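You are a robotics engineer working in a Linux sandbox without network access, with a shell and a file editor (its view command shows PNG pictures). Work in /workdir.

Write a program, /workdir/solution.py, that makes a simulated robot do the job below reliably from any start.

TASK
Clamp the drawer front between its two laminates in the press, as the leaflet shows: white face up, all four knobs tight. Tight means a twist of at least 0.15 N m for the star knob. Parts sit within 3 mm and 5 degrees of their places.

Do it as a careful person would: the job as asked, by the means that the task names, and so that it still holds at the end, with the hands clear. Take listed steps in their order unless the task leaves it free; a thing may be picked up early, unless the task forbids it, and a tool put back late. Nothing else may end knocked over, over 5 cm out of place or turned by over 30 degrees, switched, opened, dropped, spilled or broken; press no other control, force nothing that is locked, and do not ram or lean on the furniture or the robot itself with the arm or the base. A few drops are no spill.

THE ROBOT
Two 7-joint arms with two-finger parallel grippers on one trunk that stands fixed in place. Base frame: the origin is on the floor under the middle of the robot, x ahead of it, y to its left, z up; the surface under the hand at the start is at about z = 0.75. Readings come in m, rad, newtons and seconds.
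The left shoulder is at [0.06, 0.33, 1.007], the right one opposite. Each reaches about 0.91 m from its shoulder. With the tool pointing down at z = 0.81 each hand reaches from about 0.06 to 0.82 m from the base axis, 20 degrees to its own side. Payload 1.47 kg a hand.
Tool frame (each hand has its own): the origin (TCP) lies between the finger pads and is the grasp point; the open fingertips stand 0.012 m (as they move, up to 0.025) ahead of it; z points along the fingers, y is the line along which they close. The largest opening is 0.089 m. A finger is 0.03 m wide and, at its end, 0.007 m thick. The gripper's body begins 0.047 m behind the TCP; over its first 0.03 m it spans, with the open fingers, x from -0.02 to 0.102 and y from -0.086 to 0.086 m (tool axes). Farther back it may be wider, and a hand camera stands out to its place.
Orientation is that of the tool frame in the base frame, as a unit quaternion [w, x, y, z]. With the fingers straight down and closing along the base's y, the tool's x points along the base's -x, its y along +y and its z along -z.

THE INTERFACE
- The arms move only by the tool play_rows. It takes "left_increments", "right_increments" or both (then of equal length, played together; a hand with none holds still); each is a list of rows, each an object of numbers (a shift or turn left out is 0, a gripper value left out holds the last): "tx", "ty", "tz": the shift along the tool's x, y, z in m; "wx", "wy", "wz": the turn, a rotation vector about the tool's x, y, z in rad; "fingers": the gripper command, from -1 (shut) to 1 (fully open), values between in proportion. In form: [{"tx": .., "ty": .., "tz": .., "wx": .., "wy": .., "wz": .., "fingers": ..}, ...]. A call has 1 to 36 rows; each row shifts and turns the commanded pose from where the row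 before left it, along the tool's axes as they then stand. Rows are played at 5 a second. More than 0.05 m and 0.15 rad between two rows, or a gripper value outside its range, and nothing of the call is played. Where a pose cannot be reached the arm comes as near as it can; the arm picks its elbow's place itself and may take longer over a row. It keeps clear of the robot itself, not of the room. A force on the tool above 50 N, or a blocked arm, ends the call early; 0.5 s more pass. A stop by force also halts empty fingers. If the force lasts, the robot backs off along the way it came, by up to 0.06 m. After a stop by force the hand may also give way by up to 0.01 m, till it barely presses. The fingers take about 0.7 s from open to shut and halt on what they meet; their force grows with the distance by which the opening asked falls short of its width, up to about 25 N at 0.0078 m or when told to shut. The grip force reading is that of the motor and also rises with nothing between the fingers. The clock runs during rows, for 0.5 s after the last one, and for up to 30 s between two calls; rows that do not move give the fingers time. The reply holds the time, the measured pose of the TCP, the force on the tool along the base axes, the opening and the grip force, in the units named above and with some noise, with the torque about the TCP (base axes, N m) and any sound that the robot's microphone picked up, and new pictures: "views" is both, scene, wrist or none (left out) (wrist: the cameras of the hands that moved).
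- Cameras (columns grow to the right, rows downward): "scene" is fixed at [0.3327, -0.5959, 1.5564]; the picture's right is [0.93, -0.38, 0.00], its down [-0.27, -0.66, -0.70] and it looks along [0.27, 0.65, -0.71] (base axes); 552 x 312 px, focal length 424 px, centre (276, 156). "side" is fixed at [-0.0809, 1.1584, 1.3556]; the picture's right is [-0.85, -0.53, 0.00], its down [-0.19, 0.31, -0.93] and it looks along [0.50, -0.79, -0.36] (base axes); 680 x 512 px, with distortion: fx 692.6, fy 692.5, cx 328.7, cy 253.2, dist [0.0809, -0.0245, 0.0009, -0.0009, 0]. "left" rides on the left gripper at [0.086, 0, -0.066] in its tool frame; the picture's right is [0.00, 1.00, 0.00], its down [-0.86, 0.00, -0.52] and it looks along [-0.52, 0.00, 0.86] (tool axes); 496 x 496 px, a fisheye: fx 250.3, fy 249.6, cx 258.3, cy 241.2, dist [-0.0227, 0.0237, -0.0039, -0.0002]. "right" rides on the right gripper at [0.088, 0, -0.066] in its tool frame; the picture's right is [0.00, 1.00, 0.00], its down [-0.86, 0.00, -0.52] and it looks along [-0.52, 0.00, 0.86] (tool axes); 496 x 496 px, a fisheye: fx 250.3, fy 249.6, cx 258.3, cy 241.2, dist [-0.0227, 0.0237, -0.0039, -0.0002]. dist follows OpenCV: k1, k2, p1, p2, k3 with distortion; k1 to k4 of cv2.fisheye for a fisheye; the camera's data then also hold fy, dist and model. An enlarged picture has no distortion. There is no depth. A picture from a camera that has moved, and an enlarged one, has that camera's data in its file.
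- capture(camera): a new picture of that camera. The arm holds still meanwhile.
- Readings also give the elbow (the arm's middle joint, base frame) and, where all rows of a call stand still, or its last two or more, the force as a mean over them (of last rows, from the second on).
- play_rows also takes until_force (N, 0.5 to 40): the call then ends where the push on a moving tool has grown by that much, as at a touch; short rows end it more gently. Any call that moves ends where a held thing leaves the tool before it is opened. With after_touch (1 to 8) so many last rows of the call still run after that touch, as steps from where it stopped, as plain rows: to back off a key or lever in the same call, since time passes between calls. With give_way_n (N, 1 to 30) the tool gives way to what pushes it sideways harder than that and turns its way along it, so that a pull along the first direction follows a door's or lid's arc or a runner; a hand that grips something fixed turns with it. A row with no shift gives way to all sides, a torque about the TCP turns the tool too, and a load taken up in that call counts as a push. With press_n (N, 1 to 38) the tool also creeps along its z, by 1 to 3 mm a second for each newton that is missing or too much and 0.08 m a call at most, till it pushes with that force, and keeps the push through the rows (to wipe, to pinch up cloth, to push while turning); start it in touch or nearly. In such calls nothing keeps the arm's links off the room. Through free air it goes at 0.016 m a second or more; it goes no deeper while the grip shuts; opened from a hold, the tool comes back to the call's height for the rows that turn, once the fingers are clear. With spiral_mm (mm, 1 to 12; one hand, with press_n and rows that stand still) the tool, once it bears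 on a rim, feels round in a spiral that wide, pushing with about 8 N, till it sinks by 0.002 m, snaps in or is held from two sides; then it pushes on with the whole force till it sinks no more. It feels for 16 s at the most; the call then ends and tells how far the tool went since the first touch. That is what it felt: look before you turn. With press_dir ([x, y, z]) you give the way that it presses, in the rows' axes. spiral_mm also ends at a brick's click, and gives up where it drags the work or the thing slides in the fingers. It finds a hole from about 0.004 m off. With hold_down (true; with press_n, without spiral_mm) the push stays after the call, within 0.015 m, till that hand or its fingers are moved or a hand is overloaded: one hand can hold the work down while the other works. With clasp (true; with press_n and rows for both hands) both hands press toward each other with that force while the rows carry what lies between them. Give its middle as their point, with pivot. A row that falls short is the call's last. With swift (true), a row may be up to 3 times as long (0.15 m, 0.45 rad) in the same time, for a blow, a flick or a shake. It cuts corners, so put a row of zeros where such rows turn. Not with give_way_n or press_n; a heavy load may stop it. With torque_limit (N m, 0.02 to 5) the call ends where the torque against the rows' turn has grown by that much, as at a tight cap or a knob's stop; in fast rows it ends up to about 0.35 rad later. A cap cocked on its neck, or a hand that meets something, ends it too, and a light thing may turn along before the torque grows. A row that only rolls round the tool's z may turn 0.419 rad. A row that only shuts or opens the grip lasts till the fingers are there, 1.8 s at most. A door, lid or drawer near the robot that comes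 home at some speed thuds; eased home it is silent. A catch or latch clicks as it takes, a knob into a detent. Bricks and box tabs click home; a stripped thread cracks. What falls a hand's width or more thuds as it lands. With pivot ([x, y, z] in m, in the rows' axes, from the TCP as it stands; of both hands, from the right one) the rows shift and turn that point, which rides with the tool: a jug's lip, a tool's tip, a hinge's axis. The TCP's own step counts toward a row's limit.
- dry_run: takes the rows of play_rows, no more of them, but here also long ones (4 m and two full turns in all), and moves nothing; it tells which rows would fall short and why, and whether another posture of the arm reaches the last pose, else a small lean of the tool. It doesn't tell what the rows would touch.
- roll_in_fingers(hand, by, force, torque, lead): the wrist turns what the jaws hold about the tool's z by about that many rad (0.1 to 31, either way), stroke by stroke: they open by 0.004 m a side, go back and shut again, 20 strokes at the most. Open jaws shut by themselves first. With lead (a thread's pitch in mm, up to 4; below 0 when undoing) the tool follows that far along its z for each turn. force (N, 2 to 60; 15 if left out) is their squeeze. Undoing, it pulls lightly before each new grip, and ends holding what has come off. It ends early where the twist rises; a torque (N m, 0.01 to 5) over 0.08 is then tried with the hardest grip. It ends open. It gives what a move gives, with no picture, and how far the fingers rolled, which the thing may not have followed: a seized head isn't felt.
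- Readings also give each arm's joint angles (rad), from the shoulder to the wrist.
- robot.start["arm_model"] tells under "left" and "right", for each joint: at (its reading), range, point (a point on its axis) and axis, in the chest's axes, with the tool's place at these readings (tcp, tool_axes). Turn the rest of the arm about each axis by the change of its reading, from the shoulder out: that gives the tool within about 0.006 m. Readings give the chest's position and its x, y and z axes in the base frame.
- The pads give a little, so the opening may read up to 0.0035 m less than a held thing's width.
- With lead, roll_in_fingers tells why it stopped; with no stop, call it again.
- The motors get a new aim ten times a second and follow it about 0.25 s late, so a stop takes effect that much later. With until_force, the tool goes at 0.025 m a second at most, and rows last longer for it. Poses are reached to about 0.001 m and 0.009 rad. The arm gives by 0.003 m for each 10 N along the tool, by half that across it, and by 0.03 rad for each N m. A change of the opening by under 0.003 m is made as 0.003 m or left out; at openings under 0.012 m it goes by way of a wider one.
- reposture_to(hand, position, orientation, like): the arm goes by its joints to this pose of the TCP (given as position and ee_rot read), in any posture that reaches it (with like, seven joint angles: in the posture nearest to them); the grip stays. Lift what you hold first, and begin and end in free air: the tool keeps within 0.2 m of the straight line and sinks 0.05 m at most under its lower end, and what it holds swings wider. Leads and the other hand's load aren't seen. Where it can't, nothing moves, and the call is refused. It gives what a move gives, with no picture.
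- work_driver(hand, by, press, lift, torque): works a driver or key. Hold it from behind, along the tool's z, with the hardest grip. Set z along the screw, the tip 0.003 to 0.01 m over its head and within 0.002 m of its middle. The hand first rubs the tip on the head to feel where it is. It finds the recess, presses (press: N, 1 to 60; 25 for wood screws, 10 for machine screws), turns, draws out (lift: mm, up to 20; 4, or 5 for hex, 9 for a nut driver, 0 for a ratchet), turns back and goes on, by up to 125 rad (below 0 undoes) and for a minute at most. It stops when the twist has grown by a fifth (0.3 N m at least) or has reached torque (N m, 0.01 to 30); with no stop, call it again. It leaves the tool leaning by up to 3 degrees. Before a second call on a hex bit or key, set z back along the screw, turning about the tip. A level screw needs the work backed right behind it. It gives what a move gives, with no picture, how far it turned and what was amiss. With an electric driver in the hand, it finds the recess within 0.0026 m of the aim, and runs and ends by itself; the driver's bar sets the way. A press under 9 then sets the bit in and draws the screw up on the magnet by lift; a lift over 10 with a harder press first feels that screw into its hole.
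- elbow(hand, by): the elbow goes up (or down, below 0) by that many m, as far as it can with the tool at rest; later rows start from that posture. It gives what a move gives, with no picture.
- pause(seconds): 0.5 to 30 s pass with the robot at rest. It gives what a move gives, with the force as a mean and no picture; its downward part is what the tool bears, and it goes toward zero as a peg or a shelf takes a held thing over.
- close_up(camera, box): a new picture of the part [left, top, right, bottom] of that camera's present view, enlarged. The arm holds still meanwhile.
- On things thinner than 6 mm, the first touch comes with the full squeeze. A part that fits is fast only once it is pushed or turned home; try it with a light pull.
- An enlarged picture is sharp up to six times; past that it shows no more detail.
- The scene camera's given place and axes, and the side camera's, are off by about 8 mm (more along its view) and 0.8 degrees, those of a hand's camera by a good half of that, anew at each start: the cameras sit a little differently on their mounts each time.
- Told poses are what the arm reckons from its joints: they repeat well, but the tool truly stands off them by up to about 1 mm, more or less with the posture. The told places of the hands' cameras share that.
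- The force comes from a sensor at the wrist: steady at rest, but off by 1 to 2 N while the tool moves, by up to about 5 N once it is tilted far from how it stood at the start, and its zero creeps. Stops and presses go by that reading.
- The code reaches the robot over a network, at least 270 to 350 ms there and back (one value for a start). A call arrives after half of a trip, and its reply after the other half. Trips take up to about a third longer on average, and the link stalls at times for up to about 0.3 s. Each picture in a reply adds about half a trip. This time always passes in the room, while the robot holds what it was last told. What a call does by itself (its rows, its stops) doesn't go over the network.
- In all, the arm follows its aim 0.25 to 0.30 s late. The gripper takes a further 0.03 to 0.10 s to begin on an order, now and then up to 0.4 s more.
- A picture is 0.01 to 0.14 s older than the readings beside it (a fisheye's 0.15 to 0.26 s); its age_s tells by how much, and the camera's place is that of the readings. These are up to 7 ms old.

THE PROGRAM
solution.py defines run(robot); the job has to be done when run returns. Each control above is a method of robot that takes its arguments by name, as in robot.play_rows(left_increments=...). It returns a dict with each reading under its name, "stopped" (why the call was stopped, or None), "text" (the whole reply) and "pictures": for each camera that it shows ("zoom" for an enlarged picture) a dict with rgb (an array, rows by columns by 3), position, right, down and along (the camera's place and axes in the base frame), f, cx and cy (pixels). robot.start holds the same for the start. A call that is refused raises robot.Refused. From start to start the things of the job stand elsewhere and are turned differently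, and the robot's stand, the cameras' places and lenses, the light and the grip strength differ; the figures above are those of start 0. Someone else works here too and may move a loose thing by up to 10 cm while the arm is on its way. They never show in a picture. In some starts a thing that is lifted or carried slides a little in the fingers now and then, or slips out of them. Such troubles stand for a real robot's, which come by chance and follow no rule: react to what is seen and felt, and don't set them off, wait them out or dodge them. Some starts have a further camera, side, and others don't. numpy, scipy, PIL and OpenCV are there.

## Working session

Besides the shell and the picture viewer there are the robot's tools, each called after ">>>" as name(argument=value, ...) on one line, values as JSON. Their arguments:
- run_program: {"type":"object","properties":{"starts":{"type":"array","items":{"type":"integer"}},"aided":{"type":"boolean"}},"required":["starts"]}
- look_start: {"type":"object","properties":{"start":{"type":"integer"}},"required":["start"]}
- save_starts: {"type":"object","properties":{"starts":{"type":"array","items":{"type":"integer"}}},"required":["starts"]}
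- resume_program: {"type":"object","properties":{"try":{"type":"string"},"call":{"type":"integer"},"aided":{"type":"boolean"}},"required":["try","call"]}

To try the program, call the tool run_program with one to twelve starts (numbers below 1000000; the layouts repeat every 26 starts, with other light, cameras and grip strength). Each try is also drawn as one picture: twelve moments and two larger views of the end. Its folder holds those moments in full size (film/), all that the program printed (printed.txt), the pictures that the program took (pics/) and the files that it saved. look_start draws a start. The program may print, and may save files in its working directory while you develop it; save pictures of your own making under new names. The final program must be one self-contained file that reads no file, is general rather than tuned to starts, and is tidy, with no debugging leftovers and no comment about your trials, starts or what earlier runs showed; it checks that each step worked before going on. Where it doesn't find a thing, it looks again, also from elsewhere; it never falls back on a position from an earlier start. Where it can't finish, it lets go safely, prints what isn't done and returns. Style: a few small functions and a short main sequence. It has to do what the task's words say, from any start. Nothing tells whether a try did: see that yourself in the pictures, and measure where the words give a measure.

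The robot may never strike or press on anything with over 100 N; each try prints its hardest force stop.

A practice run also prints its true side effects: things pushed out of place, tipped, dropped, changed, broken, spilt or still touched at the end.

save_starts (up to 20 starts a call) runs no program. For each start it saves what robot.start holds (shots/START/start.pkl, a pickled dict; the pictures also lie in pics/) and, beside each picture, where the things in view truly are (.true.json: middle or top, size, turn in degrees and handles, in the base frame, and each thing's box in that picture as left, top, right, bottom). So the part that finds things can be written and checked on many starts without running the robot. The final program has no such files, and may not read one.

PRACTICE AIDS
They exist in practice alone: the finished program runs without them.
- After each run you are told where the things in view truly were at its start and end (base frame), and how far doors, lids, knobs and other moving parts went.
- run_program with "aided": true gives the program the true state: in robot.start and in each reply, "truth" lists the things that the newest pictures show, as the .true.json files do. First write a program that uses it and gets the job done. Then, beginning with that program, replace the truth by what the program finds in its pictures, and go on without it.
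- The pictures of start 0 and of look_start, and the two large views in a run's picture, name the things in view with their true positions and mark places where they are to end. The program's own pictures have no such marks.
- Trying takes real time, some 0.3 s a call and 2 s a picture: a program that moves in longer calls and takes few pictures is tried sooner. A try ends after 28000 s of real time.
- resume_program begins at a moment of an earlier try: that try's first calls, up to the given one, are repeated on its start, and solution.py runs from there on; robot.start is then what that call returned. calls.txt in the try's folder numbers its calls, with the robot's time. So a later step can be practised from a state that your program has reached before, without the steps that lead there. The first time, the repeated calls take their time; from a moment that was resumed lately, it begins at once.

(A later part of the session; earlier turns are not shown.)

>>> run_program(starts=[1,2,3,4,5,7,9,10,11,13,14,17], aided=true)

```text
start 1: the program ran to its end; ended at 2212 s after 794 calls; force stops 0; side effects: none; picture: runs/029_start1/film.png
truly, at the start (base frame, m): brown backing laminate middle [0.605, 0.225, 0.779], turned 0.0 degrees; plywood drawer front middle [0.605, 0.311, 0.785], turned 0.0 degrees; white face laminate middle [0.605, 0.397, 0.779], turned 0.0 degrees; red pressing block middle [0.605, -0.095, 0.787], turned 0.0 degrees; clamping bar middle [0.692, -0.165, 0.777], turned -173.0 degrees; clamping bar middle [0.605, -0.221, 0.777], turned 0.0 degrees; steel spacer middle [0.479, -0.222, 0.773], turned 2.0 degrees; steel spacer middle [0.64, -0.266, 0.773], turned 123.0 degrees; steel spacer middle [0.8, -0.197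, 0.773], turned -157.0 degrees; steel spacer middle [0.679, -0.336, 0.755], turned -22.0 degrees; star knob middle [0.725, 0.17, 0.779], turned -90.0 degrees; star knob middle [0.725, 0.1, 0.779], turned -90.0 degrees; star knob middle [0.725, 0.03, 0.779], turned -90.0 degrees; star knob middle [0.725, -0.04, 0.779], turned -90.0 degrees; laminate chip middle [0.39, -0.215, 0.751], turned -30.0 degrees; laminate press middle [0.595, 0.065, 0.823], turned -90.0 degrees
truly, at the end (base frame, m): brown backing laminate middle [0.595, 0.066, 0.801], turned -90.0 degrees; plywood drawer front middle [0.595, 0.066, 0.809], turned -90.0 degrees; white face laminate middle [0.595, 0.066, 0.817], turned -90.0 degrees; red pressing block middle [0.595, 0.066, 0.827], turned 90.0 degrees; clamping bar middle [0.595, 0.111, 0.845], turned -180.0 degrees; clamping bar middle [0.596, 0.02, 0.845], turned 180.0 degrees; steel spacer middle [0.642, 0.021, 0.859], turned 9.0 degrees; steel spacer middle [0.642, 0.111, 0.859], turned 142.0 degrees; steel spacer middle [0.547, 0.111, 0.859], turned -175.0 degrees; steel spacer middle [0.547, 0.021, 0.859], turned 97.0 degrees; star knob middle [0.643, 0.021, 0.881], turned -45.0 degrees; star knob middle [0.547, 0.02, 0.881], turned -119.0 degrees; star knob middle [0.547, 0.11, 0.881], turned -119.0 degrees; star knob middle [0.643, 0.111, 0.881], turned -90.0 degrees; used sanding disc middle [0.535, 0.555, 0.851], turned -90.0 degrees; grinder pad middle [0.535, 0.555, 0.844], turned to 0.0 degrees (shut 0.0, open 360.0)
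truly, parts that move: grinder pad turns from 0 (shut) to 360 (open) degrees: 0 at the start, 0 to 0 on the way, 0 at the end
Trying again: the right arm was stopped: injected drop.
Trying again: the bar isn't fitted yet.
Trying again: the bar isn't fitted yet.
Trying again: the right arm was stopped: injected drop.
Trying again: the right arm was stopped: injected drop.
Trying again: the left arm was stopped: injected drop.
Trying again: the left arm was stopped: injected drop.
real 5303

start 2: the program ran to its end; ended at 794 s after 311 calls; force stops 0; side effects: none; picture: runs/029_start2/film.png
truly, at the start (base frame, m): brown backing laminate middle [0.605, 0.275, 0.779], turned 0.0 degrees; plywood drawer front middle [0.605, 0.361, 0.785], turned 0.0 degrees; white face laminate middle [0.605, 0.447, 0.779], turned 0.0 degrees; red pressing block middle [0.605, -0.045, 0.787], turned 0.0 degrees; clamping bar middle [0.605, -0.117, 0.777], turned 0.0 degrees; clamping bar middle [0.605, -0.171, 0.777], turned 0.0 degrees; steel spacer middle [0.528, -0.271, 0.755], turned 31.0 degrees; steel spacer middle [0.792, -0.196, 0.773], turned -163.0 degrees; steel spacer middle [0.62, -0.217, 0.773], turned 2.0 degrees; steel spacer middle [0.712, -0.169, 0.773], turned 151.0 degrees; star knob middle [0.725, 0.22, 0.779], turned -90.0 degrees; star knob middle [0.725, 0.15, 0.779], turned -90.0 degrees; star knob middle [0.709, 0.086, 0.779], turned 147.0 degrees; star knob middle [0.725, 0.01, 0.779], turned -90.0 degrees; laminate chip middle [0.39, -0.165, 0.751], turned -30.0 degrees; laminate press middle [0.595, 0.115, 0.823], turned -90.0 degrees
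truly, at the end (base frame, m): brown backing laminate middle [0.595, 0.115, 0.801], turned -90.0 degrees; plywood drawer front middle [0.595, 0.115, 0.809], turned -90.0 degrees; white face laminate middle [0.596, 0.115, 0.817], turned -90.0 degrees; red pressing block middle [0.596, 0.115, 0.827], turned -90.0 degrees; clamping bar middle [0.595, 0.159, 0.845], turned 0.0 degrees; clamping bar middle [0.599, -0.007, 0.779], turned 1.0 degrees; steel spacer middle [0.528, -0.271, 0.755], turned 31.0 degrees; steel spacer middle [0.792, -0.196, 0.773], turned -163.0 degrees; steel spacer middle [0.62, -0.217, 0.773], turned 2.0 degrees; steel spacer middle [0.712, -0.169, 0.773], turned 151.0 degrees; star knob middle [0.725, 0.22, 0.779], turned -90.0 degrees; star knob middle [0.725, 0.15, 0.779], turned -90.0 degrees; star knob middle [0.709, 0.086, 0.779], turned 147.0 degrees; star knob middle [0.725, 0.01, 0.779], turned -90.0 degrees; used sanding disc middle [0.535, 0.605, 0.851], turned -90.0 degrees; grinder pad middle [0.535, 0.605, 0.844], turned to 0.0 degrees (shut 0.0, open 360.0)
truly, parts that move: grinder pad turns from 0 (shut) to 360 (open) degrees: 0 at the start, 0 to 0 on the way, 0 at the end
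Trying again: the bar isn't where it was seen.
Trying again: the right arm was stopped: injected drop.
UNFINISHED no bar can be taken 5
real 1853

start 3: the program ran to its end; ended at 1199 s after 502 calls; force stops 2, the hardest at 50 N; side effects: none; picture: runs/029_start3/film.png
truly, at the start (base frame, m): brown backing laminate middle [0.605, 0.275, 0.779], turned 0.0 degrees; plywood drawer front middle [0.605, 0.361, 0.785], turned 0.0 degrees; white face laminate middle [0.605, 0.447, 0.779], turned 0.0 degrees; red pressing block middle [0.605, -0.045, 0.787], turned 0.0 degrees; clamping bar middle [0.605, -0.117, 0.777], turned 0.0 degrees; clamping bar middle [0.703, -0.181, 0.777], turned 173.0 degrees; steel spacer middle [0.486, -0.201, 0.773], turned 88.0 degrees; steel spacer middle [0.755, -0.23, 0.773], turned -3.0 degrees; steel spacer middle [0.595, -0.16, 0.773], turned 141.0 degrees; steel spacer middle [0.674, -0.251, 0.773], turned -37.0 degrees; star knob middle [0.725, 0.22, 0.779], turned -90.0 degrees; star knob middle [0.725, 0.15, 0.779], turned -90.0 degrees; star knob middle [0.725, 0.08, 0.779], turned -90.0 degrees; star knob middle [0.725, 0.01, 0.779], turned -90.0 degrees; laminate press middle [0.595, 0.115, 0.823], turned -90.0 degrees; laminate chip middle [0.39, -0.165, 0.751], turned -30.0 degrees
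truly, at the end (base frame, m): brown backing laminate middle [0.595, 0.115, 0.801], turned -90.0 degrees; plywood drawer front middle [0.595, 0.115, 0.809], turned -90.0 degrees; white face laminate middle [0.595, 0.115, 0.817], turned -90.0 degrees; red pressing block middle [0.595, 0.115, 0.827], turned -90.0 degrees; clamping bar middle [0.594, 0.16, 0.845], turned -1.0 degrees; clamping bar middle [0.595, 0.069, 0.845], turned -179.0 degrees; steel spacer middle [0.643, 0.071, 0.859], turned 98.0 degrees; steel spacer middle [0.546, 0.16, 0.859], turned 23.0 degrees; steel spacer middle [0.642, 0.16, 0.859], turned -174.0 degrees; steel spacer middle [0.547, 0.07, 0.859], turned 174.0 degrees; star knob middle [0.547, 0.07, 0.881], turned -45.0 degrees; star knob middle [0.643, 0.07, 0.881], turned 105.0 degrees; star knob middle [0.547, 0.16, 0.881], turned 152.0 degrees; star knob middle [0.643, 0.16, 0.881], turned -15.0 degrees; used sanding disc middle [0.535, 0.605, 0.851], turned -90.0 degrees; grinder pad middle [0.535, 0.605, 0.844], turned to 0.0 degrees (shut 0.0, open 360.0)
truly, parts that move: grinder pad turns from 0 (shut) to 360 (open) degrees: 0 at the start, 0 to 0 on the way, 0 at the end
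Trying again: the bar left the fingers.
Trying again: the spacer left the fingers.
Trying again: the right arm was stopped: injected drop.
Trying again: the left arm was stopped: injected drop.
Trying again: the left arm was stopped: injected drop.
Trying again: the knob needs another grasp.
Trying again: the knob isn't in the hand as it was taken.
Trying again: the knob isn't in the hand as it was taken.
Trying again: the knob isn't where it was seen.
real 2747

start 4: the program ran to its end; ended at 6758 s after 1806 calls; force stops 0; side effects: lp spacer2 on the floor; lp spacer1 is still touched; picture: runs/029_start4/film.png
truly, at the start (base frame, m): brown backing laminate middle [0.605, 0.225, 0.779], turned 0.0 degrees; plywood drawer front middle [0.605, 0.311, 0.785], turned 0.0 degrees; white face laminate middle [0.605, 0.397, 0.779], turned 0.0 degrees; red pressing block middle [0.605, -0.095, 0.787], turned 0.0 degrees; clamping bar middle [0.605, -0.167, 0.777], turned 0.0 degrees; clamping bar middle [0.754, -0.232, 0.777], turned -6.0 degrees; steel spacer middle [0.535, -0.23, 0.773], turned 127.0 degrees; steel spacer middle [0.603, -0.266, 0.773], turned -67.0 degrees; steel spacer middle [0.628, -0.339, 0.755], turned 82.0 degrees; steel spacer middle [0.577, -0.21, 0.773], turned -168.0 degrees; star knob middle [0.725, 0.17, 0.779], turned -90.0 degrees; star knob middle [0.725, 0.1, 0.779], turned -90.0 degrees; star knob middle [0.725, 0.03, 0.779], turned -90.0 degrees; star knob middle [0.725, -0.04, 0.779], turned -90.0 degrees; laminate chip middle [0.39, -0.215, 0.751], turned -30.0 degrees; laminate press middle [0.595, 0.065, 0.823], turned -90.0 degrees
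truly, at the end (base frame, m): brown backing laminate middle [0.595, 0.065, 0.801], turned -90.0 degrees; plywood drawer front middle [0.596, 0.064, 0.809], turned -90.0 degrees; white face laminate middle [0.595, 0.064, 0.817], turned -90.0 degrees; red pressing block middle [0.596, 0.064, 0.827], turned 90.0 degrees; clamping bar middle [0.596, 0.109, 0.845], turned 0.0 degrees; clamping bar middle [0.594, 0.019, 0.845], turned 0.0 degrees; steel spacer middle [0.548, 0.109, 0.859], turned 159.0 degrees; steel spacer middle [0.143, 0.201, 0.745], turned 134.0 degrees; steel spacer middle [0.814, -0.152, 0.01], turned 133.0 degrees; steel spacer middle [0.548, 0.02, 0.859], turned -153.0 degrees; star knob middle [0.725, 0.17, 0.779], turned -90.0 degrees; star knob middle [0.751, 0.104, 0.779], turned -61.0 degrees; star knob middle [0.725, 0.03, 0.779], turned -90.0 degrees; star knob middle [0.725, -0.04, 0.779], turned -90.0 degrees; used sanding disc middle [0.535, 0.555, 0.851], turned -90.0 degrees; grinder pad middle [0.535, 0.555, 0.844], turned to 0.0 degrees (shut 0.0, open 360.0)
truly, parts that move: grinder pad turns from 0 (shut) to 360 (open) degrees: 0 at the start, 0 to 0 on the way, 0 at the end
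Trying again: the left arm was stopped: stopped in row 6 (left hand): the held thing left the tool; the commanded pose is now the measured one.
Trying again: the right arm was stopped: injected drop.
Trying again: the fingers met something on their way to the bar.
Trying again: the bar isn't fitted yet.
Trying again: the bar isn't fitted yet.
Trying again: the right arm was stopped: injected drop.
Trying again: the right arm was stopped: injected drop.
Trying again: the right arm was stopped: stopped in row 9 (right hand): the held thing left the tool; the commanded pose is now the measured one.
Trying again: the right arm was stopped: stopped in row 2 (right hand): the held thing left the tool; the commanded pose is now the measured one.
UNFINISHED no spacer can be taken 8
real 14820

start 5: the program ran to its end; ended at 688 s after 286 calls; force stops 1, the hardest at 50 N; side effects: none; picture: runs/029_start5/film.png
truly, at the start (base frame, m): brown backing laminate middle [0.605, 0.275, 0.779], turned 0.0 degrees; plywood drawer front middle [0.605, 0.361, 0.785], turned 0.0 degrees; white face laminate middle [0.605, 0.447, 0.779], turned 0.0 degrees; red pressing block middle [0.605, -0.045, 0.787], turned 0.0 degrees; clamping bar middle [0.605, -0.117, 0.777], turned 0.0 degrees; clamping bar middle [0.77, -0.203, 0.777], turned -44.0 degrees; steel spacer middle [0.456, -0.187, 0.755], turned -177.0 degrees; steel spacer middle [0.58, -0.181, 0.773], turned -64.0 degrees; steel spacer middle [0.611, -0.227, 0.773], turned -36.0 degrees; steel spacer middle [0.683, -0.198, 0.773], turned -54.0 degrees; star knob middle [0.725, 0.22, 0.779], turned -90.0 degrees; star knob middle [0.725, 0.15, 0.779], turned -90.0 degrees; star knob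 middle [0.705, 0.078, 0.779], turned 79.0 degrees; star knob middle [0.725, 0.01, 0.779], turned -90.0 degrees; laminate chip middle [0.39, -0.165, 0.751], turned -30.0 degrees; laminate press middle [0.595, 0.115, 0.823], turned -90.0 degrees
truly, at the end (base frame, m): brown backing laminate middle [0.595, 0.115, 0.801], turned -90.0 degrees; plywood drawer front middle [0.596, 0.115, 0.809], turned -90.0 degrees; white face laminate middle [0.596, 0.115, 0.817], turned -90.0 degrees; red pressing block middle [0.596, 0.114, 0.827], turned -90.0 degrees; clamping bar middle [0.596, 0.159, 0.845], turned 0.0 degrees; clamping bar middle [0.84, -0.199, 0.777], turned -47.0 degrees; steel spacer middle [0.456, -0.187, 0.755], turned -177.0 degrees; steel spacer middle [0.58, -0.181, 0.773], turned -64.0 degrees; steel spacer middle [0.611, -0.227, 0.773], turned -36.0 degrees; steel spacer middle [0.683, -0.198, 0.773], turned -54.0 degrees; star knob middle [0.725, 0.22, 0.779], turned -90.0 degrees; star knob middle [0.725, 0.15, 0.779], turned -90.0 degrees; star knob middle [0.705, 0.078, 0.779], turned 79.0 degrees; star knob middle [0.725, 0.01, 0.779], turned -90.0 degrees; used sanding disc middle [0.535, 0.605, 0.851], turned -90.0 degrees; grinder pad middle [0.535, 0.605, 0.844], turned to 0.0 degrees (shut 0.0, open 360.0)
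truly, parts that move: grinder pad turns from 0 (shut) to 360 (open) degrees: 0 at the start, 0 to 0 on the way, 0 at the end
Trying again: the fingers didn't get the bar.
Trying again: the left arm was stopped: injected drop.
Trying again: the right arm was stopped: stopped in row 36 (right hand): the force on the tool passed its limit at 50 N (the readings are from after the stop); the commanded pose is now the measured one.
UNFINISHED no bar can be taken 5
real 1426

start 7: the program ran to its end; ended at 379 s after 150 calls; force stops 0; side effects: none; picture: runs/029_start7/film.png
truly, at the start (base frame, m): brown backing laminate middle [0.605, 0.275, 0.779], turned 0.0 degrees; plywood drawer front middle [0.605, 0.361, 0.785], turned 0.0 degrees; white face laminate middle [0.605, 0.447, 0.779], turned 0.0 degrees; red pressing block middle [0.605, -0.045, 0.787], turned 0.0 degrees; clamping bar middle [0.605, -0.117, 0.777], turned 0.0 degrees; clamping bar middle [0.605, -0.171, 0.777], turned 0.0 degrees; steel spacer middle [0.442, -0.158, 0.755], turned 24.0 degrees; steel spacer middle [0.724, -0.252, 0.773], turned -159.0 degrees; steel spacer middle [0.602, -0.23, 0.773], turned -179.0 degrees; steel spacer middle [0.791, -0.192, 0.773], turned -156.0 degrees; star knob middle [0.725, 0.22, 0.779], turned -90.0 degrees; star knob middle [0.725, 0.15, 0.779], turned -90.0 degrees; star knob middle [0.725, 0.08, 0.779], turned -90.0 degrees; star knob middle [0.725, 0.01, 0.779], turned -90.0 degrees; laminate chip middle [0.39, -0.165, 0.751], turned -30.0 degrees; laminate press middle [0.595, 0.115, 0.823], turned -90.0 degrees
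truly, at the end (base frame, m): brown backing laminate middle [0.595, 0.115, 0.801], turned -90.0 degrees; plywood drawer front middle [0.596, 0.114, 0.809], turned -90.0 degrees; white face laminate middle [0.602, 0.265, 0.785], turned -36.0 degrees; red pressing block middle [0.605, -0.045, 0.787], turned 0.0 degrees; clamping bar middle [0.605, -0.117, 0.777], turned 0.0 degrees; clamping bar middle [0.605, -0.171, 0.777], turned 0.0 degrees; steel spacer middle [0.442, -0.158, 0.755], turned 24.0 degrees; steel spacer middle [0.724, -0.252, 0.773], turned -159.0 degrees; steel spacer middle [0.602, -0.23, 0.773], turned -179.0 degrees; steel spacer middle [0.791, -0.192, 0.773], turned -156.0 degrees; star knob middle [0.725, 0.22, 0.779], turned -90.0 degrees; star knob middle [0.725, 0.15, 0.779], turned -90.0 degrees; star knob middle [0.725, 0.08, 0.779], turned -90.0 degrees; star knob middle [0.725, 0.01, 0.779], turned -90.0 degrees; used sanding disc middle [0.535, 0.605, 0.851], turned -90.0 degrees; grinder pad middle [0.535, 0.605, 0.844], turned to 0.0 degrees (shut 0.0, open 360.0)
truly, parts that move: grinder pad turns from 0 (shut) to 360 (open) degrees: 0 at the start, 0 to 0 on the way, 0 at the end
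Trying again: the left arm was stopped: stopped in row 14 (left hand): the held thing left the tool; the commanded pose is now the measured one.
UNFINISHED no white laminate can be taken 2
real 278

start 9: the program ran to its end; ended at 1338 s after 569 calls; force stops 0; side effects: none; picture: runs/029_start9/film.png
truly, at the start (base frame, m): brown backing laminate middle [0.605, 0.275, 0.779], turned 0.0 degrees; plywood drawer front middle [0.605, 0.361, 0.785], turned 0.0 degrees; white face laminate middle [0.605, 0.447, 0.779], turned 0.0 degrees; red pressing block middle [0.605, -0.045, 0.787], turned 0.0 degrees; clamping bar middle [0.605, -0.117, 0.777], turned 0.0 degrees; clamping bar middle [0.605, -0.171, 0.777], turned 0.0 degrees; steel spacer middle [0.51, -0.187, 0.773], turned -141.0 degrees; steel spacer middle [0.638, -0.208, 0.773], turned 173.0 degrees; steel spacer middle [0.705, -0.22, 0.773], turned -150.0 degrees; steel spacer middle [0.72, -0.178, 0.773], turned -87.0 degrees; star knob middle [0.725, 0.22, 0.779], turned -90.0 degrees; star knob middle [0.725, 0.15, 0.779], turned -90.0 degrees; star knob middle [0.725, 0.08, 0.779], turned -90.0 degrees; star knob middle [0.725, 0.01, 0.779], turned -90.0 degrees; laminate press middle [0.595, 0.115, 0.823], turned -90.0 degrees; laminate chip middle [0.39, -0.165, 0.751], turned -30.0 degrees
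truly, at the end (base frame, m): brown backing laminate middle [0.595, 0.115, 0.801], turned -90.0 degrees; plywood drawer front middle [0.595, 0.115, 0.809], turned -90.0 degrees; white face laminate middle [0.595, 0.115, 0.817], turned -90.0 degrees; red pressing block middle [0.594, 0.116, 0.827], turned -90.0 degrees; clamping bar middle [0.594, 0.07, 0.845], turned -1.0 degrees; clamping bar middle [0.594, 0.161, 0.845], turned 0.0 degrees; steel spacer middle [0.643, 0.069, 0.859], turned -128.0 degrees; steel spacer middle [0.642, 0.161, 0.859], turned -157.0 degrees; steel spacer middle [0.547, 0.071, 0.859], turned -113.0 degrees; steel spacer middle [0.546, 0.16, 0.859], turned -144.0 degrees; star knob middle [0.546, 0.07, 0.881], turned -45.0 degrees; star knob middle [0.547, 0.16, 0.881], turned -15.0 degrees; star knob middle [0.643, 0.16, 0.881], turned -60.0 degrees; star knob middle [0.642, 0.07, 0.881], turned 150.0 degrees; used sanding disc middle [0.535, 0.605, 0.851], turned -90.0 degrees; grinder pad middle [0.535, 0.605, 0.844], turned to 0.0 degrees (shut 0.0, open 360.0)
truly, parts that move: grinder pad turns from 0 (shut) to 360 (open) degrees: 0 at the start, 0 to 0 on the way, 0 at the end
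Trying again: the right arm was stopped: injected drop.
Trying again: the right arm was stopped: injected drop.
Trying again: the left arm was stopped: injected drop.
Trying again: the left arm was stopped: injected drop.
Trying again: the left arm was stopped: stopped in row 5 (left hand): the held thing left the tool; the commanded pose is now the measured one.
real 3167

start 10: the program ran to its end; ended at 5206 s after 1303 calls; force stops 0; side effects: lp spacer0 on the floor; picture: runs/029_start10/film.png
truly, at the start (base frame, m): brown backing laminate middle [0.605, 0.375, 0.779], turned 0.0 degrees; plywood drawer front middle [0.605, 0.461, 0.785], turned 0.0 degrees; white face laminate middle [0.605, 0.547, 0.779], turned 0.0 degrees; red pressing block middle [0.605, 0.055, 0.787], turned 0.0 degrees; clamping bar middle [0.605, -0.017, 0.777], turned 0.0 degrees; clamping bar middle [0.605, -0.071, 0.777], turned 0.0 degrees; steel spacer middle [0.464, -0.116, 0.755], turned 63.0 degrees; steel spacer middle [0.626, -0.152, 0.773], turned 167.0 degrees; steel spacer middle [0.733, -0.057, 0.773], turned 128.0 degrees; steel spacer middle [0.568, -0.154, 0.773], turned -65.0 degrees; star knob middle [0.725, 0.32, 0.779], turned -90.0 degrees; star knob middle [0.725, 0.25, 0.779], turned -90.0 degrees; star knob middle [0.725, 0.18, 0.779], turned -90.0 degrees; star knob middle [0.725, 0.11, 0.779], turned -90.0 degrees; laminate press middle [0.595, 0.215, 0.823], turned -90.0 degrees; laminate chip middle [0.39, -0.065, 0.751], turned -30.0 degrees
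truly, at the end (base frame, m): brown backing laminate middle [0.595, 0.216, 0.801], turned -90.0 degrees; plywood drawer front middle [0.595, 0.214, 0.809], turned -90.0 degrees; white face laminate middle [0.595, 0.215, 0.817], turned -90.0 degrees; red pressing block middle [0.595, 0.215, 0.827], turned -90.0 degrees; clamping bar middle [0.595, 0.17, 0.845], turned 0.0 degrees; clamping bar middle [0.594, 0.26, 0.845], turned 0.0 degrees; steel spacer middle [-1.156, -0.139, 0.005], turned -149.0 degrees; steel spacer middle [0.546, 0.26, 0.859], turned -157.0 degrees; steel spacer middle [0.642, 0.26, 0.859], turned 157.0 degrees; steel spacer middle [0.547, 0.169, 0.859], turned -37.0 degrees; star knob middle [0.725, 0.32, 0.779], turned -90.0 degrees; star knob middle [0.725, 0.25, 0.779], turned -90.0 degrees; star knob middle [0.725, 0.18, 0.779], turned -90.0 degrees; star knob middle [0.725, 0.11, 0.779], turned -90.0 degrees; used sanding disc middle [0.535, 0.705, 0.851], turned -90.0 degrees; grinder pad middle [0.535, 0.705, 0.844], turned to 0.0 degrees (shut 0.0, open 360.0)
truly, parts that move: grinder pad turns from 0 (shut) to 360 (open) degrees: 0 at the start, 0 to 0 on the way, 0 at the end
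Trying again: the bar isn't where it was seen.
Trying again: the left arm was stopped: injected drop.
Trying again: the left arm was stopped: injected drop.
Trying again: the right arm was stopped: injected drop.
UNFINISHED no spacer can be taken 9
real 11868

start 11: the program ran to its end; ended at 8711 s after 2502 calls; force stops 0; side effects: none; picture: runs/029_start11/film.png
truly, at the start (base frame, m): brown backing laminate middle [0.605, 0.375, 0.779], turned 0.0 degrees; plywood drawer front middle [0.605, 0.461, 0.785], turned 0.0 degrees; white face laminate middle [0.605, 0.547, 0.779], turned 0.0 degrees; red pressing block middle [0.605, 0.055, 0.787], turned 0.0 degrees; clamping bar middle [0.605, -0.017, 0.777], turned 0.0 degrees; clamping bar middle [0.734, -0.128, 0.777], turned -88.0 degrees; steel spacer middle [0.556, -0.178, 0.755], turned 29.0 degrees; steel spacer middle [0.742, -0.032, 0.773], turned -139.0 degrees; steel spacer middle [0.664, -0.127, 0.773], turned -42.0 degrees; steel spacer middle [0.778, -0.087, 0.773], turned -174.0 degrees; star knob middle [0.725, 0.32, 0.779], turned -90.0 degrees; star knob middle [0.725, 0.25, 0.779], turned -90.0 degrees; star knob middle [0.71, 0.184, 0.779], turned 36.0 degrees; star knob middle [0.725, 0.11, 0.779], turned -90.0 degrees; laminate press middle [0.595, 0.215, 0.823], turned -90.0 degrees; laminate chip middle [0.39, -0.065, 0.751], turned -30.0 degrees
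truly, at the end (base frame, m): brown backing laminate middle [0.595, 0.215, 0.801], turned -90.0 degrees; plywood drawer front middle [0.595, 0.215, 0.809], turned -90.0 degrees; white face laminate middle [0.595, 0.215, 0.817], turned -90.0 degrees; red pressing block middle [0.595, 0.216, 0.827], turned -90.0 degrees; clamping bar middle [0.595, 0.261, 0.845], turned -1.0 degrees; clamping bar middle [0.594, 0.17, 0.845], turned 179.0 degrees; steel spacer middle [0.642, 0.17, 0.859], turned 97.0 degrees; steel spacer middle [0.547, 0.261, 0.859], turned -103.0 degrees; steel spacer middle [0.643, 0.26, 0.859], turned -14.0 degrees; steel spacer middle [0.546, 0.171, 0.859], turned -142.0 degrees; star knob middle [0.643, 0.26, 0.881], turned -151.0 degrees; star knob middle [0.547, 0.171, 0.881], turned 119.0 degrees; star knob middle [0.547, 0.261, 0.881], turned 150.0 degrees; star knob middle [0.43, 0.156, 0.761], turned -150.0 degrees; used sanding disc middle [0.535, 0.705, 0.851], turned -90.0 degrees; grinder pad middle [0.535, 0.705, 0.844], turned to 0.0 degrees (shut 0.0, open 360.0)
truly, parts that move: grinder pad turns from 0 (shut) to 360 (open) degrees: 0 at the start, 0 to 0 on the way, 0 at the end
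Trying again: the left arm was stopped: injected drop.
Trying again: the right arm was stopped: injected drop.
Trying again: the spacer isn't where it was seen.
Trying again: the right arm fell short.
Trying again: the spacer left the fingers.
Trying again: the left arm was stopped: injected drop.
solution.py:708: RuntimeWarning: invalid value encountered in arccos
  swing, lean = abs(arm.swing(tool)), np.arccos(min(1.0, -tool[2, 2]))
Trying again: the knob isn't fitted yet.
Trying again: the knob isn't fitted yet.
Trying again: the knob isn't fitted yet.
Trying again: the knob isn't fitted yet.
Trying again: the knob isn't fitted yet.
Trying again: the knob isn't fitted yet.
Trying again: the knob isn't fitted yet.
Trying again: the knob isn't fitted yet.
Trying again: the knob isn't fitted yet.
Trying again: the knob isn't fitted yet.
UNFINISHED a step failed time and again 13
real 19588

start 13: the program ran to its end; ended at 8761 s after 2554 calls; force stops 0; side effects: none; picture: runs/029_start13/film.png
truly, at the start (base frame, m): brown backing laminate middle [0.605, 0.275, 0.779], turned 0.0 degrees; plywood drawer front middle [0.605, 0.361, 0.785], turned 0.0 degrees; white face laminate middle [0.605, 0.447, 0.779], turned 0.0 degrees; red pressing block middle [0.605, -0.045, 0.787], turned 0.0 degrees; clamping bar middle [0.605, -0.117, 0.777], turned 0.0 degrees; clamping bar middle [0.605, -0.171, 0.777], turned 0.0 degrees; steel spacer middle [0.434, -0.267, 0.755], turned 7.0 degrees; steel spacer middle [0.736, -0.245, 0.773], turned 30.0 degrees; steel spacer middle [0.749, -0.178, 0.773], turned -64.0 degrees; steel spacer middle [0.676, -0.286, 0.755], turned -20.0 degrees; star knob middle [0.725, 0.22, 0.779], turned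 -90.0 degrees; star knob middle [0.725, 0.15, 0.779], turned -90.0 degrees; star knob middle [0.725, 0.08, 0.779], turned -90.0 degrees; star knob middle [0.725, 0.01, 0.779], turned -90.0 degrees; laminate press middle [0.595, 0.115, 0.823], turned -90.0 degrees; laminate chip middle [0.39, -0.165, 0.751], turned -30.0 degrees
truly, at the end (base frame, m): brown backing laminate middle [0.596, 0.115, 0.801], turned -90.0 degrees; plywood drawer front middle [0.596, 0.115, 0.809], turned -90.0 degrees; white face laminate middle [0.595, 0.115, 0.817], turned -90.0 degrees; red pressing block middle [0.595, 0.114, 0.827], turned -90.0 degrees; clamping bar middle [0.596, 0.069, 0.845], turned 0.0 degrees; clamping bar middle [0.594, 0.161, 0.845], turned 0.0 degrees; steel spacer middle [0.644, 0.071, 0.859], turned 22.0 degrees; steel spacer middle [0.547, 0.07, 0.859], turned 65.0 degrees; steel spacer middle [0.547, 0.161, 0.859], turned -52.0 degrees; steel spacer middle [0.642, 0.161, 0.859], turned 113.0 degrees; star knob middle [0.547, 0.07, 0.881], turned -45.0 degrees; star knob middle [0.547, 0.16, 0.881], turned -150.0 degrees; star knob middle [0.43, 0.137, 0.761], turned -14.0 degrees; star knob middle [0.682, 0.051, 0.779], turned -86.0 degrees; used sanding disc middle [0.535, 0.605, 0.851], turned -90.0 degrees; grinder pad middle [0.535, 0.605, 0.844], turned to 0.0 degrees (shut 0.0, open 360.0)
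truly, parts that move: grinder pad turns from 0 (shut) to 360 (open) degrees: 0 at the start, 0 to 0 on the way, 0 at the end
Trying again: the right arm was stopped: injected drop.
Trying again: the right arm was stopped: injected drop.
Trying again: the right arm was stopped: injected drop.
Trying again: the left arm was stopped: injected drop.
Trying again: the left arm was stopped: injected drop.
Trying again: the knob needs another grasp.
solution.py:708: RuntimeWarning: invalid value encountered in arccos
  swing, lean = abs(arm.swing(tool)), np.arccos(min(1.0, -tool[2, 2]))
Trying again: the knob isn't fitted yet.
Trying again: the knob isn't fitted yet.
Trying again: the knob isn't fitted yet.
Trying again: the knob isn't where it was seen.
Trying again: the knob isn't fitted yet.
Trying again: the knob isn't fitted yet.
Trying again: the knob isn't fitted yet.
Trying again: the knob isn't fitted yet.
Trying again: the knob isn't fitted yet.
Trying again: the knob isn't fitted yet.
UNFINISHED a step failed time and again 12
real 19276

start 14: the program ran to its end; ended at 963 s after 391 calls; force stops 0; side effects: none; picture: runs/029_start14/film.png
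truly, at the start (base frame, m): brown backing laminate middle [0.605, 0.175, 0.779], turned 0.0 degrees; plywood drawer front middle [0.605, 0.261, 0.785], turned 0.0 degrees; white face laminate middle [0.605, 0.347, 0.779], turned 0.0 degrees; red pressing block middle [0.605, -0.145, 0.787], turned 0.0 degrees; clamping bar middle [0.605, -0.217, 0.777], turned 0.0 degrees; clamping bar middle [0.641, -0.315, 0.777], turned 97.0 degrees; steel spacer middle [0.507, -0.389, 0.755], turned 173.0 degrees; steel spacer middle [0.795, -0.274, 0.773], turned -3.0 degrees; steel spacer middle [0.727, -0.267, 0.773], turned -81.0 degrees; steel spacer middle [0.744, -0.308, 0.773], turned 109.0 degrees; star knob middle [0.725, 0.12, 0.779], turned -90.0 degrees; star knob middle [0.725, 0.05, 0.779], turned -90.0 degrees; star knob middle [0.725, -0.02, 0.779], turned -90.0 degrees; star knob middle [0.725, -0.09, 0.779], turned -90.0 degrees; laminate press middle [0.595, 0.015, 0.823], turned -90.0 degrees; laminate chip middle [0.39, -0.265, 0.751], turned -30.0 degrees
truly, at the end (base frame, m): brown backing laminate middle [0.595, 0.014, 0.801], turned -90.0 degrees; plywood drawer front middle [0.595, 0.014, 0.809], turned -90.0 degrees; white face laminate middle [0.595, 0.014, 0.817], turned -90.0 degrees; red pressing block middle [0.595, 0.015, 0.827], turned 90.0 degrees; clamping bar middle [0.595, -0.03, 0.845], turned 0.0 degrees; clamping bar middle [0.595, 0.059, 0.845], turned 180.0 degrees; steel spacer middle [0.546, 0.059, 0.859], turned -54.0 degrees; steel spacer middle [0.756, -0.032, 0.773], turned 52.0 degrees; steel spacer middle [0.546, -0.03, 0.859], turned -49.0 degrees; steel spacer middle [0.643, 0.061, 0.859], turned 39.0 degrees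; star knob middle [0.725, 0.12, 0.779], turned -90.0 degrees; star knob middle [0.725, 0.05, 0.779], turned -90.0 degrees; star knob middle [0.725, -0.02, 0.779], turned -90.0 degrees; star knob middle [0.725, -0.09, 0.779], turned -90.0 degrees; used sanding disc middle [0.535, 0.505, 0.851], turned -90.0 degrees; grinder pad middle [0.535, 0.505, 0.844], turned to 0.0 degrees (shut 0.0, open 360.0)
truly, parts that move: grinder pad turns from 0 (shut) to 360 (open) degrees: 0 at the start, 0 to 0 on the way, 0 at the end
Trying again: the right arm was stopped: injected drop.
Trying again: the right arm was stopped: injected drop.
Trying again: the right arm was stopped: injected drop.
UNFINISHED no spacer can be taken 9
real 1499

start 17: the program ran to its end; ended at 1144 s after 418 calls; force stops 0; side effects: none; picture: runs/029_start17/film.png
truly, at the start (base frame, m): brown backing laminate middle [0.605, 0.175, 0.779], turned 0.0 degrees; plywood drawer front middle [0.605, 0.261, 0.785], turned 0.0 degrees; white face laminate middle [0.605, 0.347, 0.779], turned 0.0 degrees; red pressing block middle [0.605, -0.145, 0.787], turned 0.0 degrees; clamping bar middle [0.674, -0.208, 0.777], turned 6.0 degrees; clamping bar middle [0.605, -0.271, 0.777], turned 0.0 degrees; steel spacer middle [0.46, -0.278, 0.76], turned -73.0 degrees; steel spacer middle [0.623, -0.342, 0.773], turned -177.0 degrees; steel spacer middle [0.712, -0.254, 0.773], turned 80.0 degrees; steel spacer middle [0.768, -0.23, 0.773], turned 132.0 degrees; star knob middle [0.725, 0.12, 0.779], turned -90.0 degrees; star knob middle [0.725, 0.05, 0.779], turned -90.0 degrees; star knob middle [0.725, -0.02, 0.779], turned -90.0 degrees; star knob middle [0.725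, -0.09, 0.779], turned -90.0 degrees; laminate chip middle [0.39, -0.265, 0.751], turned -30.0 degrees; laminate press middle [0.595, 0.015, 0.823], turned -90.0 degrees
truly, at the end (base frame, m): brown backing laminate middle [0.595, 0.014, 0.801], turned -90.0 degrees; plywood drawer front middle [0.596, 0.014, 0.809], turned -90.0 degrees; white face laminate middle [0.595, 0.015, 0.817], turned -90.0 degrees; red pressing block middle [0.595, 0.015, 0.827], turned 90.0 degrees; clamping bar middle [0.595, -0.031, 0.845], turned 0.0 degrees; clamping bar middle [0.596, 0.059, 0.845], turned 1.0 degrees; steel spacer middle [0.644, 0.06, 0.859], turned -110.0 degrees; steel spacer middle [0.548, -0.03, 0.859], turned -148.0 degrees; steel spacer middle [0.548, 0.059, 0.859], turned 113.0 degrees; steel spacer middle [0.518, 0.032, 0.773], turned -79.0 degrees; star knob middle [0.725, 0.12, 0.779], turned -90.0 degrees; star knob middle [0.725, 0.05, 0.779], turned -90.0 degrees; star knob middle [0.725, -0.02, 0.779], turned -90.0 degrees; star knob middle [0.725, -0.09, 0.779], turned -90.0 degrees; used sanding disc middle [0.535, 0.505, 0.851], turned -90.0 degrees; glue spreader middle [0.575, 0.655, 1.021], turned -65.0 degrees
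truly, parts that move: grinder pad turns from 0 (shut) to 360 (open) degrees: 0 at the start, 0 to 0 on the way, 0 at the end
Trying again: the right arm was stopped: injected drop.
Trying again: the right arm was stopped: injected drop.
Trying again: the right arm was stopped: injected drop.
UNFINISHED no spacer can be taken 9
real 626
```

```bash
cd /workdir && for s in 1 2 3 4 5 7 9 10 11 13 14 17; do echo "== $s"; grep -E "INJECT|NO PLAN|held thing left" runs/029_start$s/log.txt | grep -v PRINT | cut -c1-230; done
```

```text
== 1
INJECT bar row 9 [-0.005  0.004  0.177] -> [[0.097, -0.23, 0.009, -173.0, 0], [0.014, -0.151, 0.021, 18.0, 90]]
INJECT spacer row 15 [-0.049  0.043  0.168] -> [[-0.116, -0.287, 0.005, 2.0, 0], [0.045, -0.331, 0.005, 123.0, 0], [-0.021, 0.01, 0.073, -142.0, 0], [0.084, -0.401, -0.013, -22.0, 180]]
INJECT spacer row 14 [-0.053  0.042  0.142] -> [[-0.116, -0.287, 0.005, 2.0, 0], [0.045, -0.331, 0.005, 123.0, 0], [-0.047, 0.045, 0.091, -175.0, 0], [0.084, -0.401, -0.013, -22.0, 180]]
INJECT knob row 16 [-0.045  0.044  0.152] -> [[0.13, 0.105, 0.011, -90.0, 0], [0.13, 0.035, 0.011, -90.0, 0], [-0.048, 0.045, 0.113, -119.0, 0], [0.13, -0.105, 0.011, -90.0, 0]]
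INJECT knob row 12 [-0.046 -0.046  0.172] -> [[0.13, 0.105, 0.011, -90.0, 0], [-0.048, -0.045, 0.113, -119.0, 0], [-0.048, 0.045, 0.113, -119.0, 0], [0.13, -0.105, 0.011, -90.0, 0]]
== 2
INJECT bar row 10 [-0.003  0.045  0.176] -> [[0.01, -0.231, 0.009, 0.0, 0], [0.004, -0.121, 0.011, 1.0, 90]]
NO PLAN bar ['(0.5996 -0.0167 0.7804 y1.5 p-0.1 r-89.9)']
== 3
INJECT bar row 24 [-0.001 -0.044  0.121] -> [[0.0, 0.045, 0.077, 0.0, 0], [0.001, -0.046, 0.077, 180.0, 0]]
INJECT spacer row 23 [-0.045  0.047  0.133] -> [[-0.109, -0.316, 0.005, 88.0, 0], [-0.047, 0.045, 0.091, 23.0, 0], [0.0, -0.275, 0.005, 141.0, 0], [0.079, -0.366, 0.005, -37.0, 0]]
INJECT spacer row 11 [-0.05  -0.045  0.164] -> [[-0.109, -0.316, 0.005, 88.0, 0], [-0.047, 0.045, 0.091, 23.0, 0], [0.0, -0.275, 0.005, 141.0, 0], [0.016, -0.137, 0.005, 117.0, 0]]
INJECT knob row 8 [-0.046  0.044  0.177] -> [[0.13, 0.105, 0.011, -90.0, 0], [0.13, 0.035, 0.011, -90.0, 0], [0.13, -0.035, 0.011, -90.0, 0], [0.018, -0.015, 0.079, -81.0, 0]]
INJECT knob row 10 [-0.044  0.044  0.174] -> [[0.13, 0.105, 0.011, -90.0, 0], [0.13, 0.035, 0.011, -90.0, 0], [-0.044, 0.047, 0.116, -106.0, 25], [0.018, -0.015, 0.079, -81.0, 0]]
== 4
   !! t287 left (0.6052 0.3887 0.9454 y-2.1 p0.1 r179.8) 0.0447 {'heard': 'thud'} stopped in row 6 (left hand): the held thing left the tool; the commanded pose is now the measured one
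INJECT bar row 12 [0.004 0.046 0.157] -> [[0.01, -0.232, 0.009, 0.0, 0], [0.072, -0.012, 0.046, 36.0, 90]]
INJECT spacer row 1 [ 0.032 -0.404  0.176] -> [[-0.06, -0.295, 0.005, 127.0, 0], [0.008, -0.331, 0.005, -67.0, 0], [0.217, -0.216, -0.757, 140.0, 94], [-0.018, -0.275, 0.005, -168.0, 0]]
INJECT spacer row 8 [ 0.008 -0.332  0.176] -> [[-0.06, -0.295, 0.005, 127.0, 0], [0.001, -0.325, 0.01, -155.0, 90], [0.219, -0.217, -0.758, 133.0, 90], [-0.018, -0.275, 0.005, -168.0, 0]]
   !! t4516 right (0.5402 -0.1011 0.9443 y26.1 p0.4 r180.0) 0.0129 {'heard': 'thud'} stopped in row 9 (right hand): the held thing left the tool; the commanded pose is now the measured one
   !! t5661 right (0.4194 0.1449 0.9162 y-21.5 p-45.9 r-178.9) 0.0117 {'right hand out of reach, approached as far as the arm can': 'row 1 (row 1: joint 6 at its end (1 is at the shoulder); short by 0.032 m and 0.052 rad)', 'heard
NO PLAN spacer []
== 5
INJECT bar row 8 [0.003 0.006 0.177] -> [[0.015, -0.154, 0.019, 22.0, 145], [0.245, -0.314, 0.009, -47.0, 0]]
NO PLAN bar ['(0.8393 -0.1978 0.7680 y133.3 p0.0 r0.0)']
== 7
   !! t286 left (0.5980 0.2184 0.9451 y-62.0 p-0.1 r-179.9) 0.0481 {} stopped in row 14 (left hand): the held thing left the tool; the commanded pose is now the measured one
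NO PLAN white laminate ['(0.6022 0.2639 0.7850 y144.1 p1.2 r31.6)']
== 9
INJECT bar row 5 [ 0.005 -0.161  0.176] -> [[0.01, -0.231, 0.009, 0.0, 0], [0.007, -0.289, 0.009, 0.0, 0]]
INJECT spacer row 2 [ 0.121 -0.298  0.177] -> [[-0.085, -0.301, 0.005, -141.0, 0], [0.043, -0.322, 0.005, 173.0, 0], [0.11, -0.334, 0.005, -150.0, 0], [0.122, -0.293, 0.005, -112.0, 0]]
INJECT spacer row 30 [-0.052  0.041  0.111] -> [[-0.085, -0.301, 0.005, -141.0, 0], [0.043, -0.322, 0.005, 173.0, 0], [0.11, -0.334, 0.005, -150.0, 0], [-0.048, 0.046, 0.091, -144.0, 0]]
INJECT knob row 8 [-0.046  0.044  0.176] -> [[0.13, 0.106, 0.011, -90.0, 0], [0.13, 0.036, 0.011, -90.0, 0], [0.13, -0.035, 0.011, -90.0, 0], [0.114, 0.002, 0.011, 128.0, 180]]
INJECT knob row 10 [-0.049 -0.045  0.177] -> [[0.13, 0.106, 0.011, -90.0, 0], [-0.048, 0.046, 0.113, -15.0, 0], [0.014, -0.044, 0.097, -52.0, 0], [0.114, 0.002, 0.011, 128.0, 180]]
   !! t1280 left (0.4280 -0.0055 0.9445 y-27.1 p0.1 r-178.7) 0.0284 {} stopped in row 5 (left hand): the held thing left the tool; the commanded pose is now the measured one
== 10
INJECT bar row 18 [-0.035  0.046  0.14 ] -> [[0.011, -0.231, 0.009, 0.0, 0], [0.001, 0.046, 0.077, 0.0, 0]]
INJECT spacer row 4 [-0.125 -0.247  0.177] -> [[-1.74, -0.51, -0.719, -81.0, 85], [0.032, -0.366, 0.005, 167.0, 0], [0.139, -0.271, 0.005, 128.0, 0], [-0.026, -0.368, 0.005, -65.0, 0]]
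INJECT spacer row 9 [-0.009 -0.026  0.176] -> [[-1.75, -0.353, -0.763, -149.0, 0], [0.032, -0.366, 0.005, 167.0, 0], [-0.112, -0.327, 0.01, 54.0, 90], [-0.026, -0.368, 0.005, -65.0, 0]]
NO PLAN spacer []
== 11
INJECT bar row 6 [ 0.003 -0.074  0.178] -> [[0.013, -0.168, 0.019, 6.0, 0], [0.138, -0.343, 0.009, -88.0, 0]]
INJECT spacer row 16 [-0.048  0.045  0.145] -> [[-0.04, -0.393, -0.013, 29.0, 0], [-0.048, 0.045, 0.091, -103.0, 0], [0.068, -0.342, 0.005, -42.0, 0], [0.182, -0.302, 0.005, -174.0, 0]]
INJECT spacer row 23 [-0.051 -0.049  0.126] -> [[-0.04, -0.393, -0.013, 29.0, 0], [-0.048, 0.045, 0.091, -103.0, 0], [0.068, -0.342, 0.005, -42.0, 0], [-0.048, -0.045, 0.091, -141.0, 0]]
INJECT knob row 8 [-0.046  0.044  0.177] -> [[0.129, 0.105, 0.011, -90.0, 0], [0.129, 0.035, 0.011, -90.0, 0], [0.114, -0.031, 0.011, 36.0, 0], [0.021, 0.009, 0.079, -171.0, 180]]
INJECT knob row 30 [-0.049  0.045  0.133] -> [[0.129, 0.105, 0.011, -90.0, 0], [0.129, 0.035, 0.011, -90.0, 0], [-0.049, 0.045, 0.113, 150.0, 0], [0.021, 0.009, 0.079, -171.0, 180]]
== 13
INJECT bar row 1 [ 0.013 -0.285  0.178] -> [[0.01, -0.232, 0.009, 0.0, 0], [0.011, -0.283, 0.009, -1.0, 0]]
INJECT spacer row 8 [ 0.021 -0.066  0.177] -> [[-0.161, -0.382, -0.013, 7.0, 0], [0.141, -0.36, 0.005, 30.0, 0], [0.131, -0.161, 0.005, -35.0, 0], [0.081, -0.401, -0.013, -20.0, 180]]
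INJECT spacer row 1 [ 0.132 -0.162  0.177] -> [[-0.161, -0.382, -0.013, 7.0, 0], [0.141, -0.36, 0.005, 30.0, 0], [0.132, -0.161, 0.005, -38.0, 0], [0.081, -0.401, -0.013, -20.0, 180]]
INJECT knob row 5 [ 0.044 -0.031  0.177] -> [[0.13, 0.105, 0.011, -90.0, 0], [0.13, 0.035, 0.011, -90.0, 0], [0.13, -0.035, 0.011, -90.0, 0], [0.087, -0.064, 0.011, -86.0, 0]]
INJECT knob row 7 [-0.045  0.044  0.176] -> [[0.13, 0.105, 0.011, -90.0, 0], [0.13, 0.035, 0.011, -90.0, 0], [0.106, 0.005, 0.011, -100.0, 180], [0.087, -0.064, 0.011, -86.0, 0]]
== 14
INJECT bar row 5 [-0.001 -0.113  0.177] -> [[0.01, -0.224, 0.009, -1.0, 0], [0.046, -0.33, 0.009, 97.0, 0]]
INJECT spacer row 11 [-0.021  0.014  0.177] -> [[-0.088, -0.404, -0.013, 173.0, 180], [0.161, -0.047, 0.005, 52.0, 0], [0.132, -0.282, 0.005, -81.0, 0], [0.149, -0.323, 0.005, 109.0, 0]]
INJECT spacer row 10 [ 0.016 -0.079  0.177] -> [[-0.088, -0.404, -0.013, 173.0, 180], [0.161, -0.047, 0.005, 52.0, 0], [0.132, -0.282, 0.005, -81.0, 0], [0.049, -0.16, 0.01, 94.0, 90]]
NO PLAN spacer ['(0.7568 -0.0326 0.7680 y0.5 p0.0 r0.0)']
== 17
INJECT bar row 20 [-0.001 -0.044  0.143] -> [[-0.001, -0.046, 0.077, 0.0, 0], [0.001, 0.044, 0.077, 0.0, 0]]
INJECT spacer row 4 [ 0.122 -0.182  0.177] -> [[-0.135, -0.293, -0.008, -73.0, 90], [0.028, -0.357, 0.005, -177.0, 0], [0.117, -0.269, 0.005, 80.0, 0], [0.161, -0.227, 0.005, -74.0, 180]]
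INJECT spacer row 12 [-0.047  0.047  0.165] -> [[-0.135, -0.293, -0.008, -73.0, 90], [0.028, -0.357, 0.005, -177.0, 0], [0.117, -0.269, 0.005, 80.0, 0], [-0.077, 0.017, 0.005, -79.0, 180]]
NO PLAN spacer ['(0.5184 0.0322 0.7680 y-0.2 p0.0 r0.0)']
```

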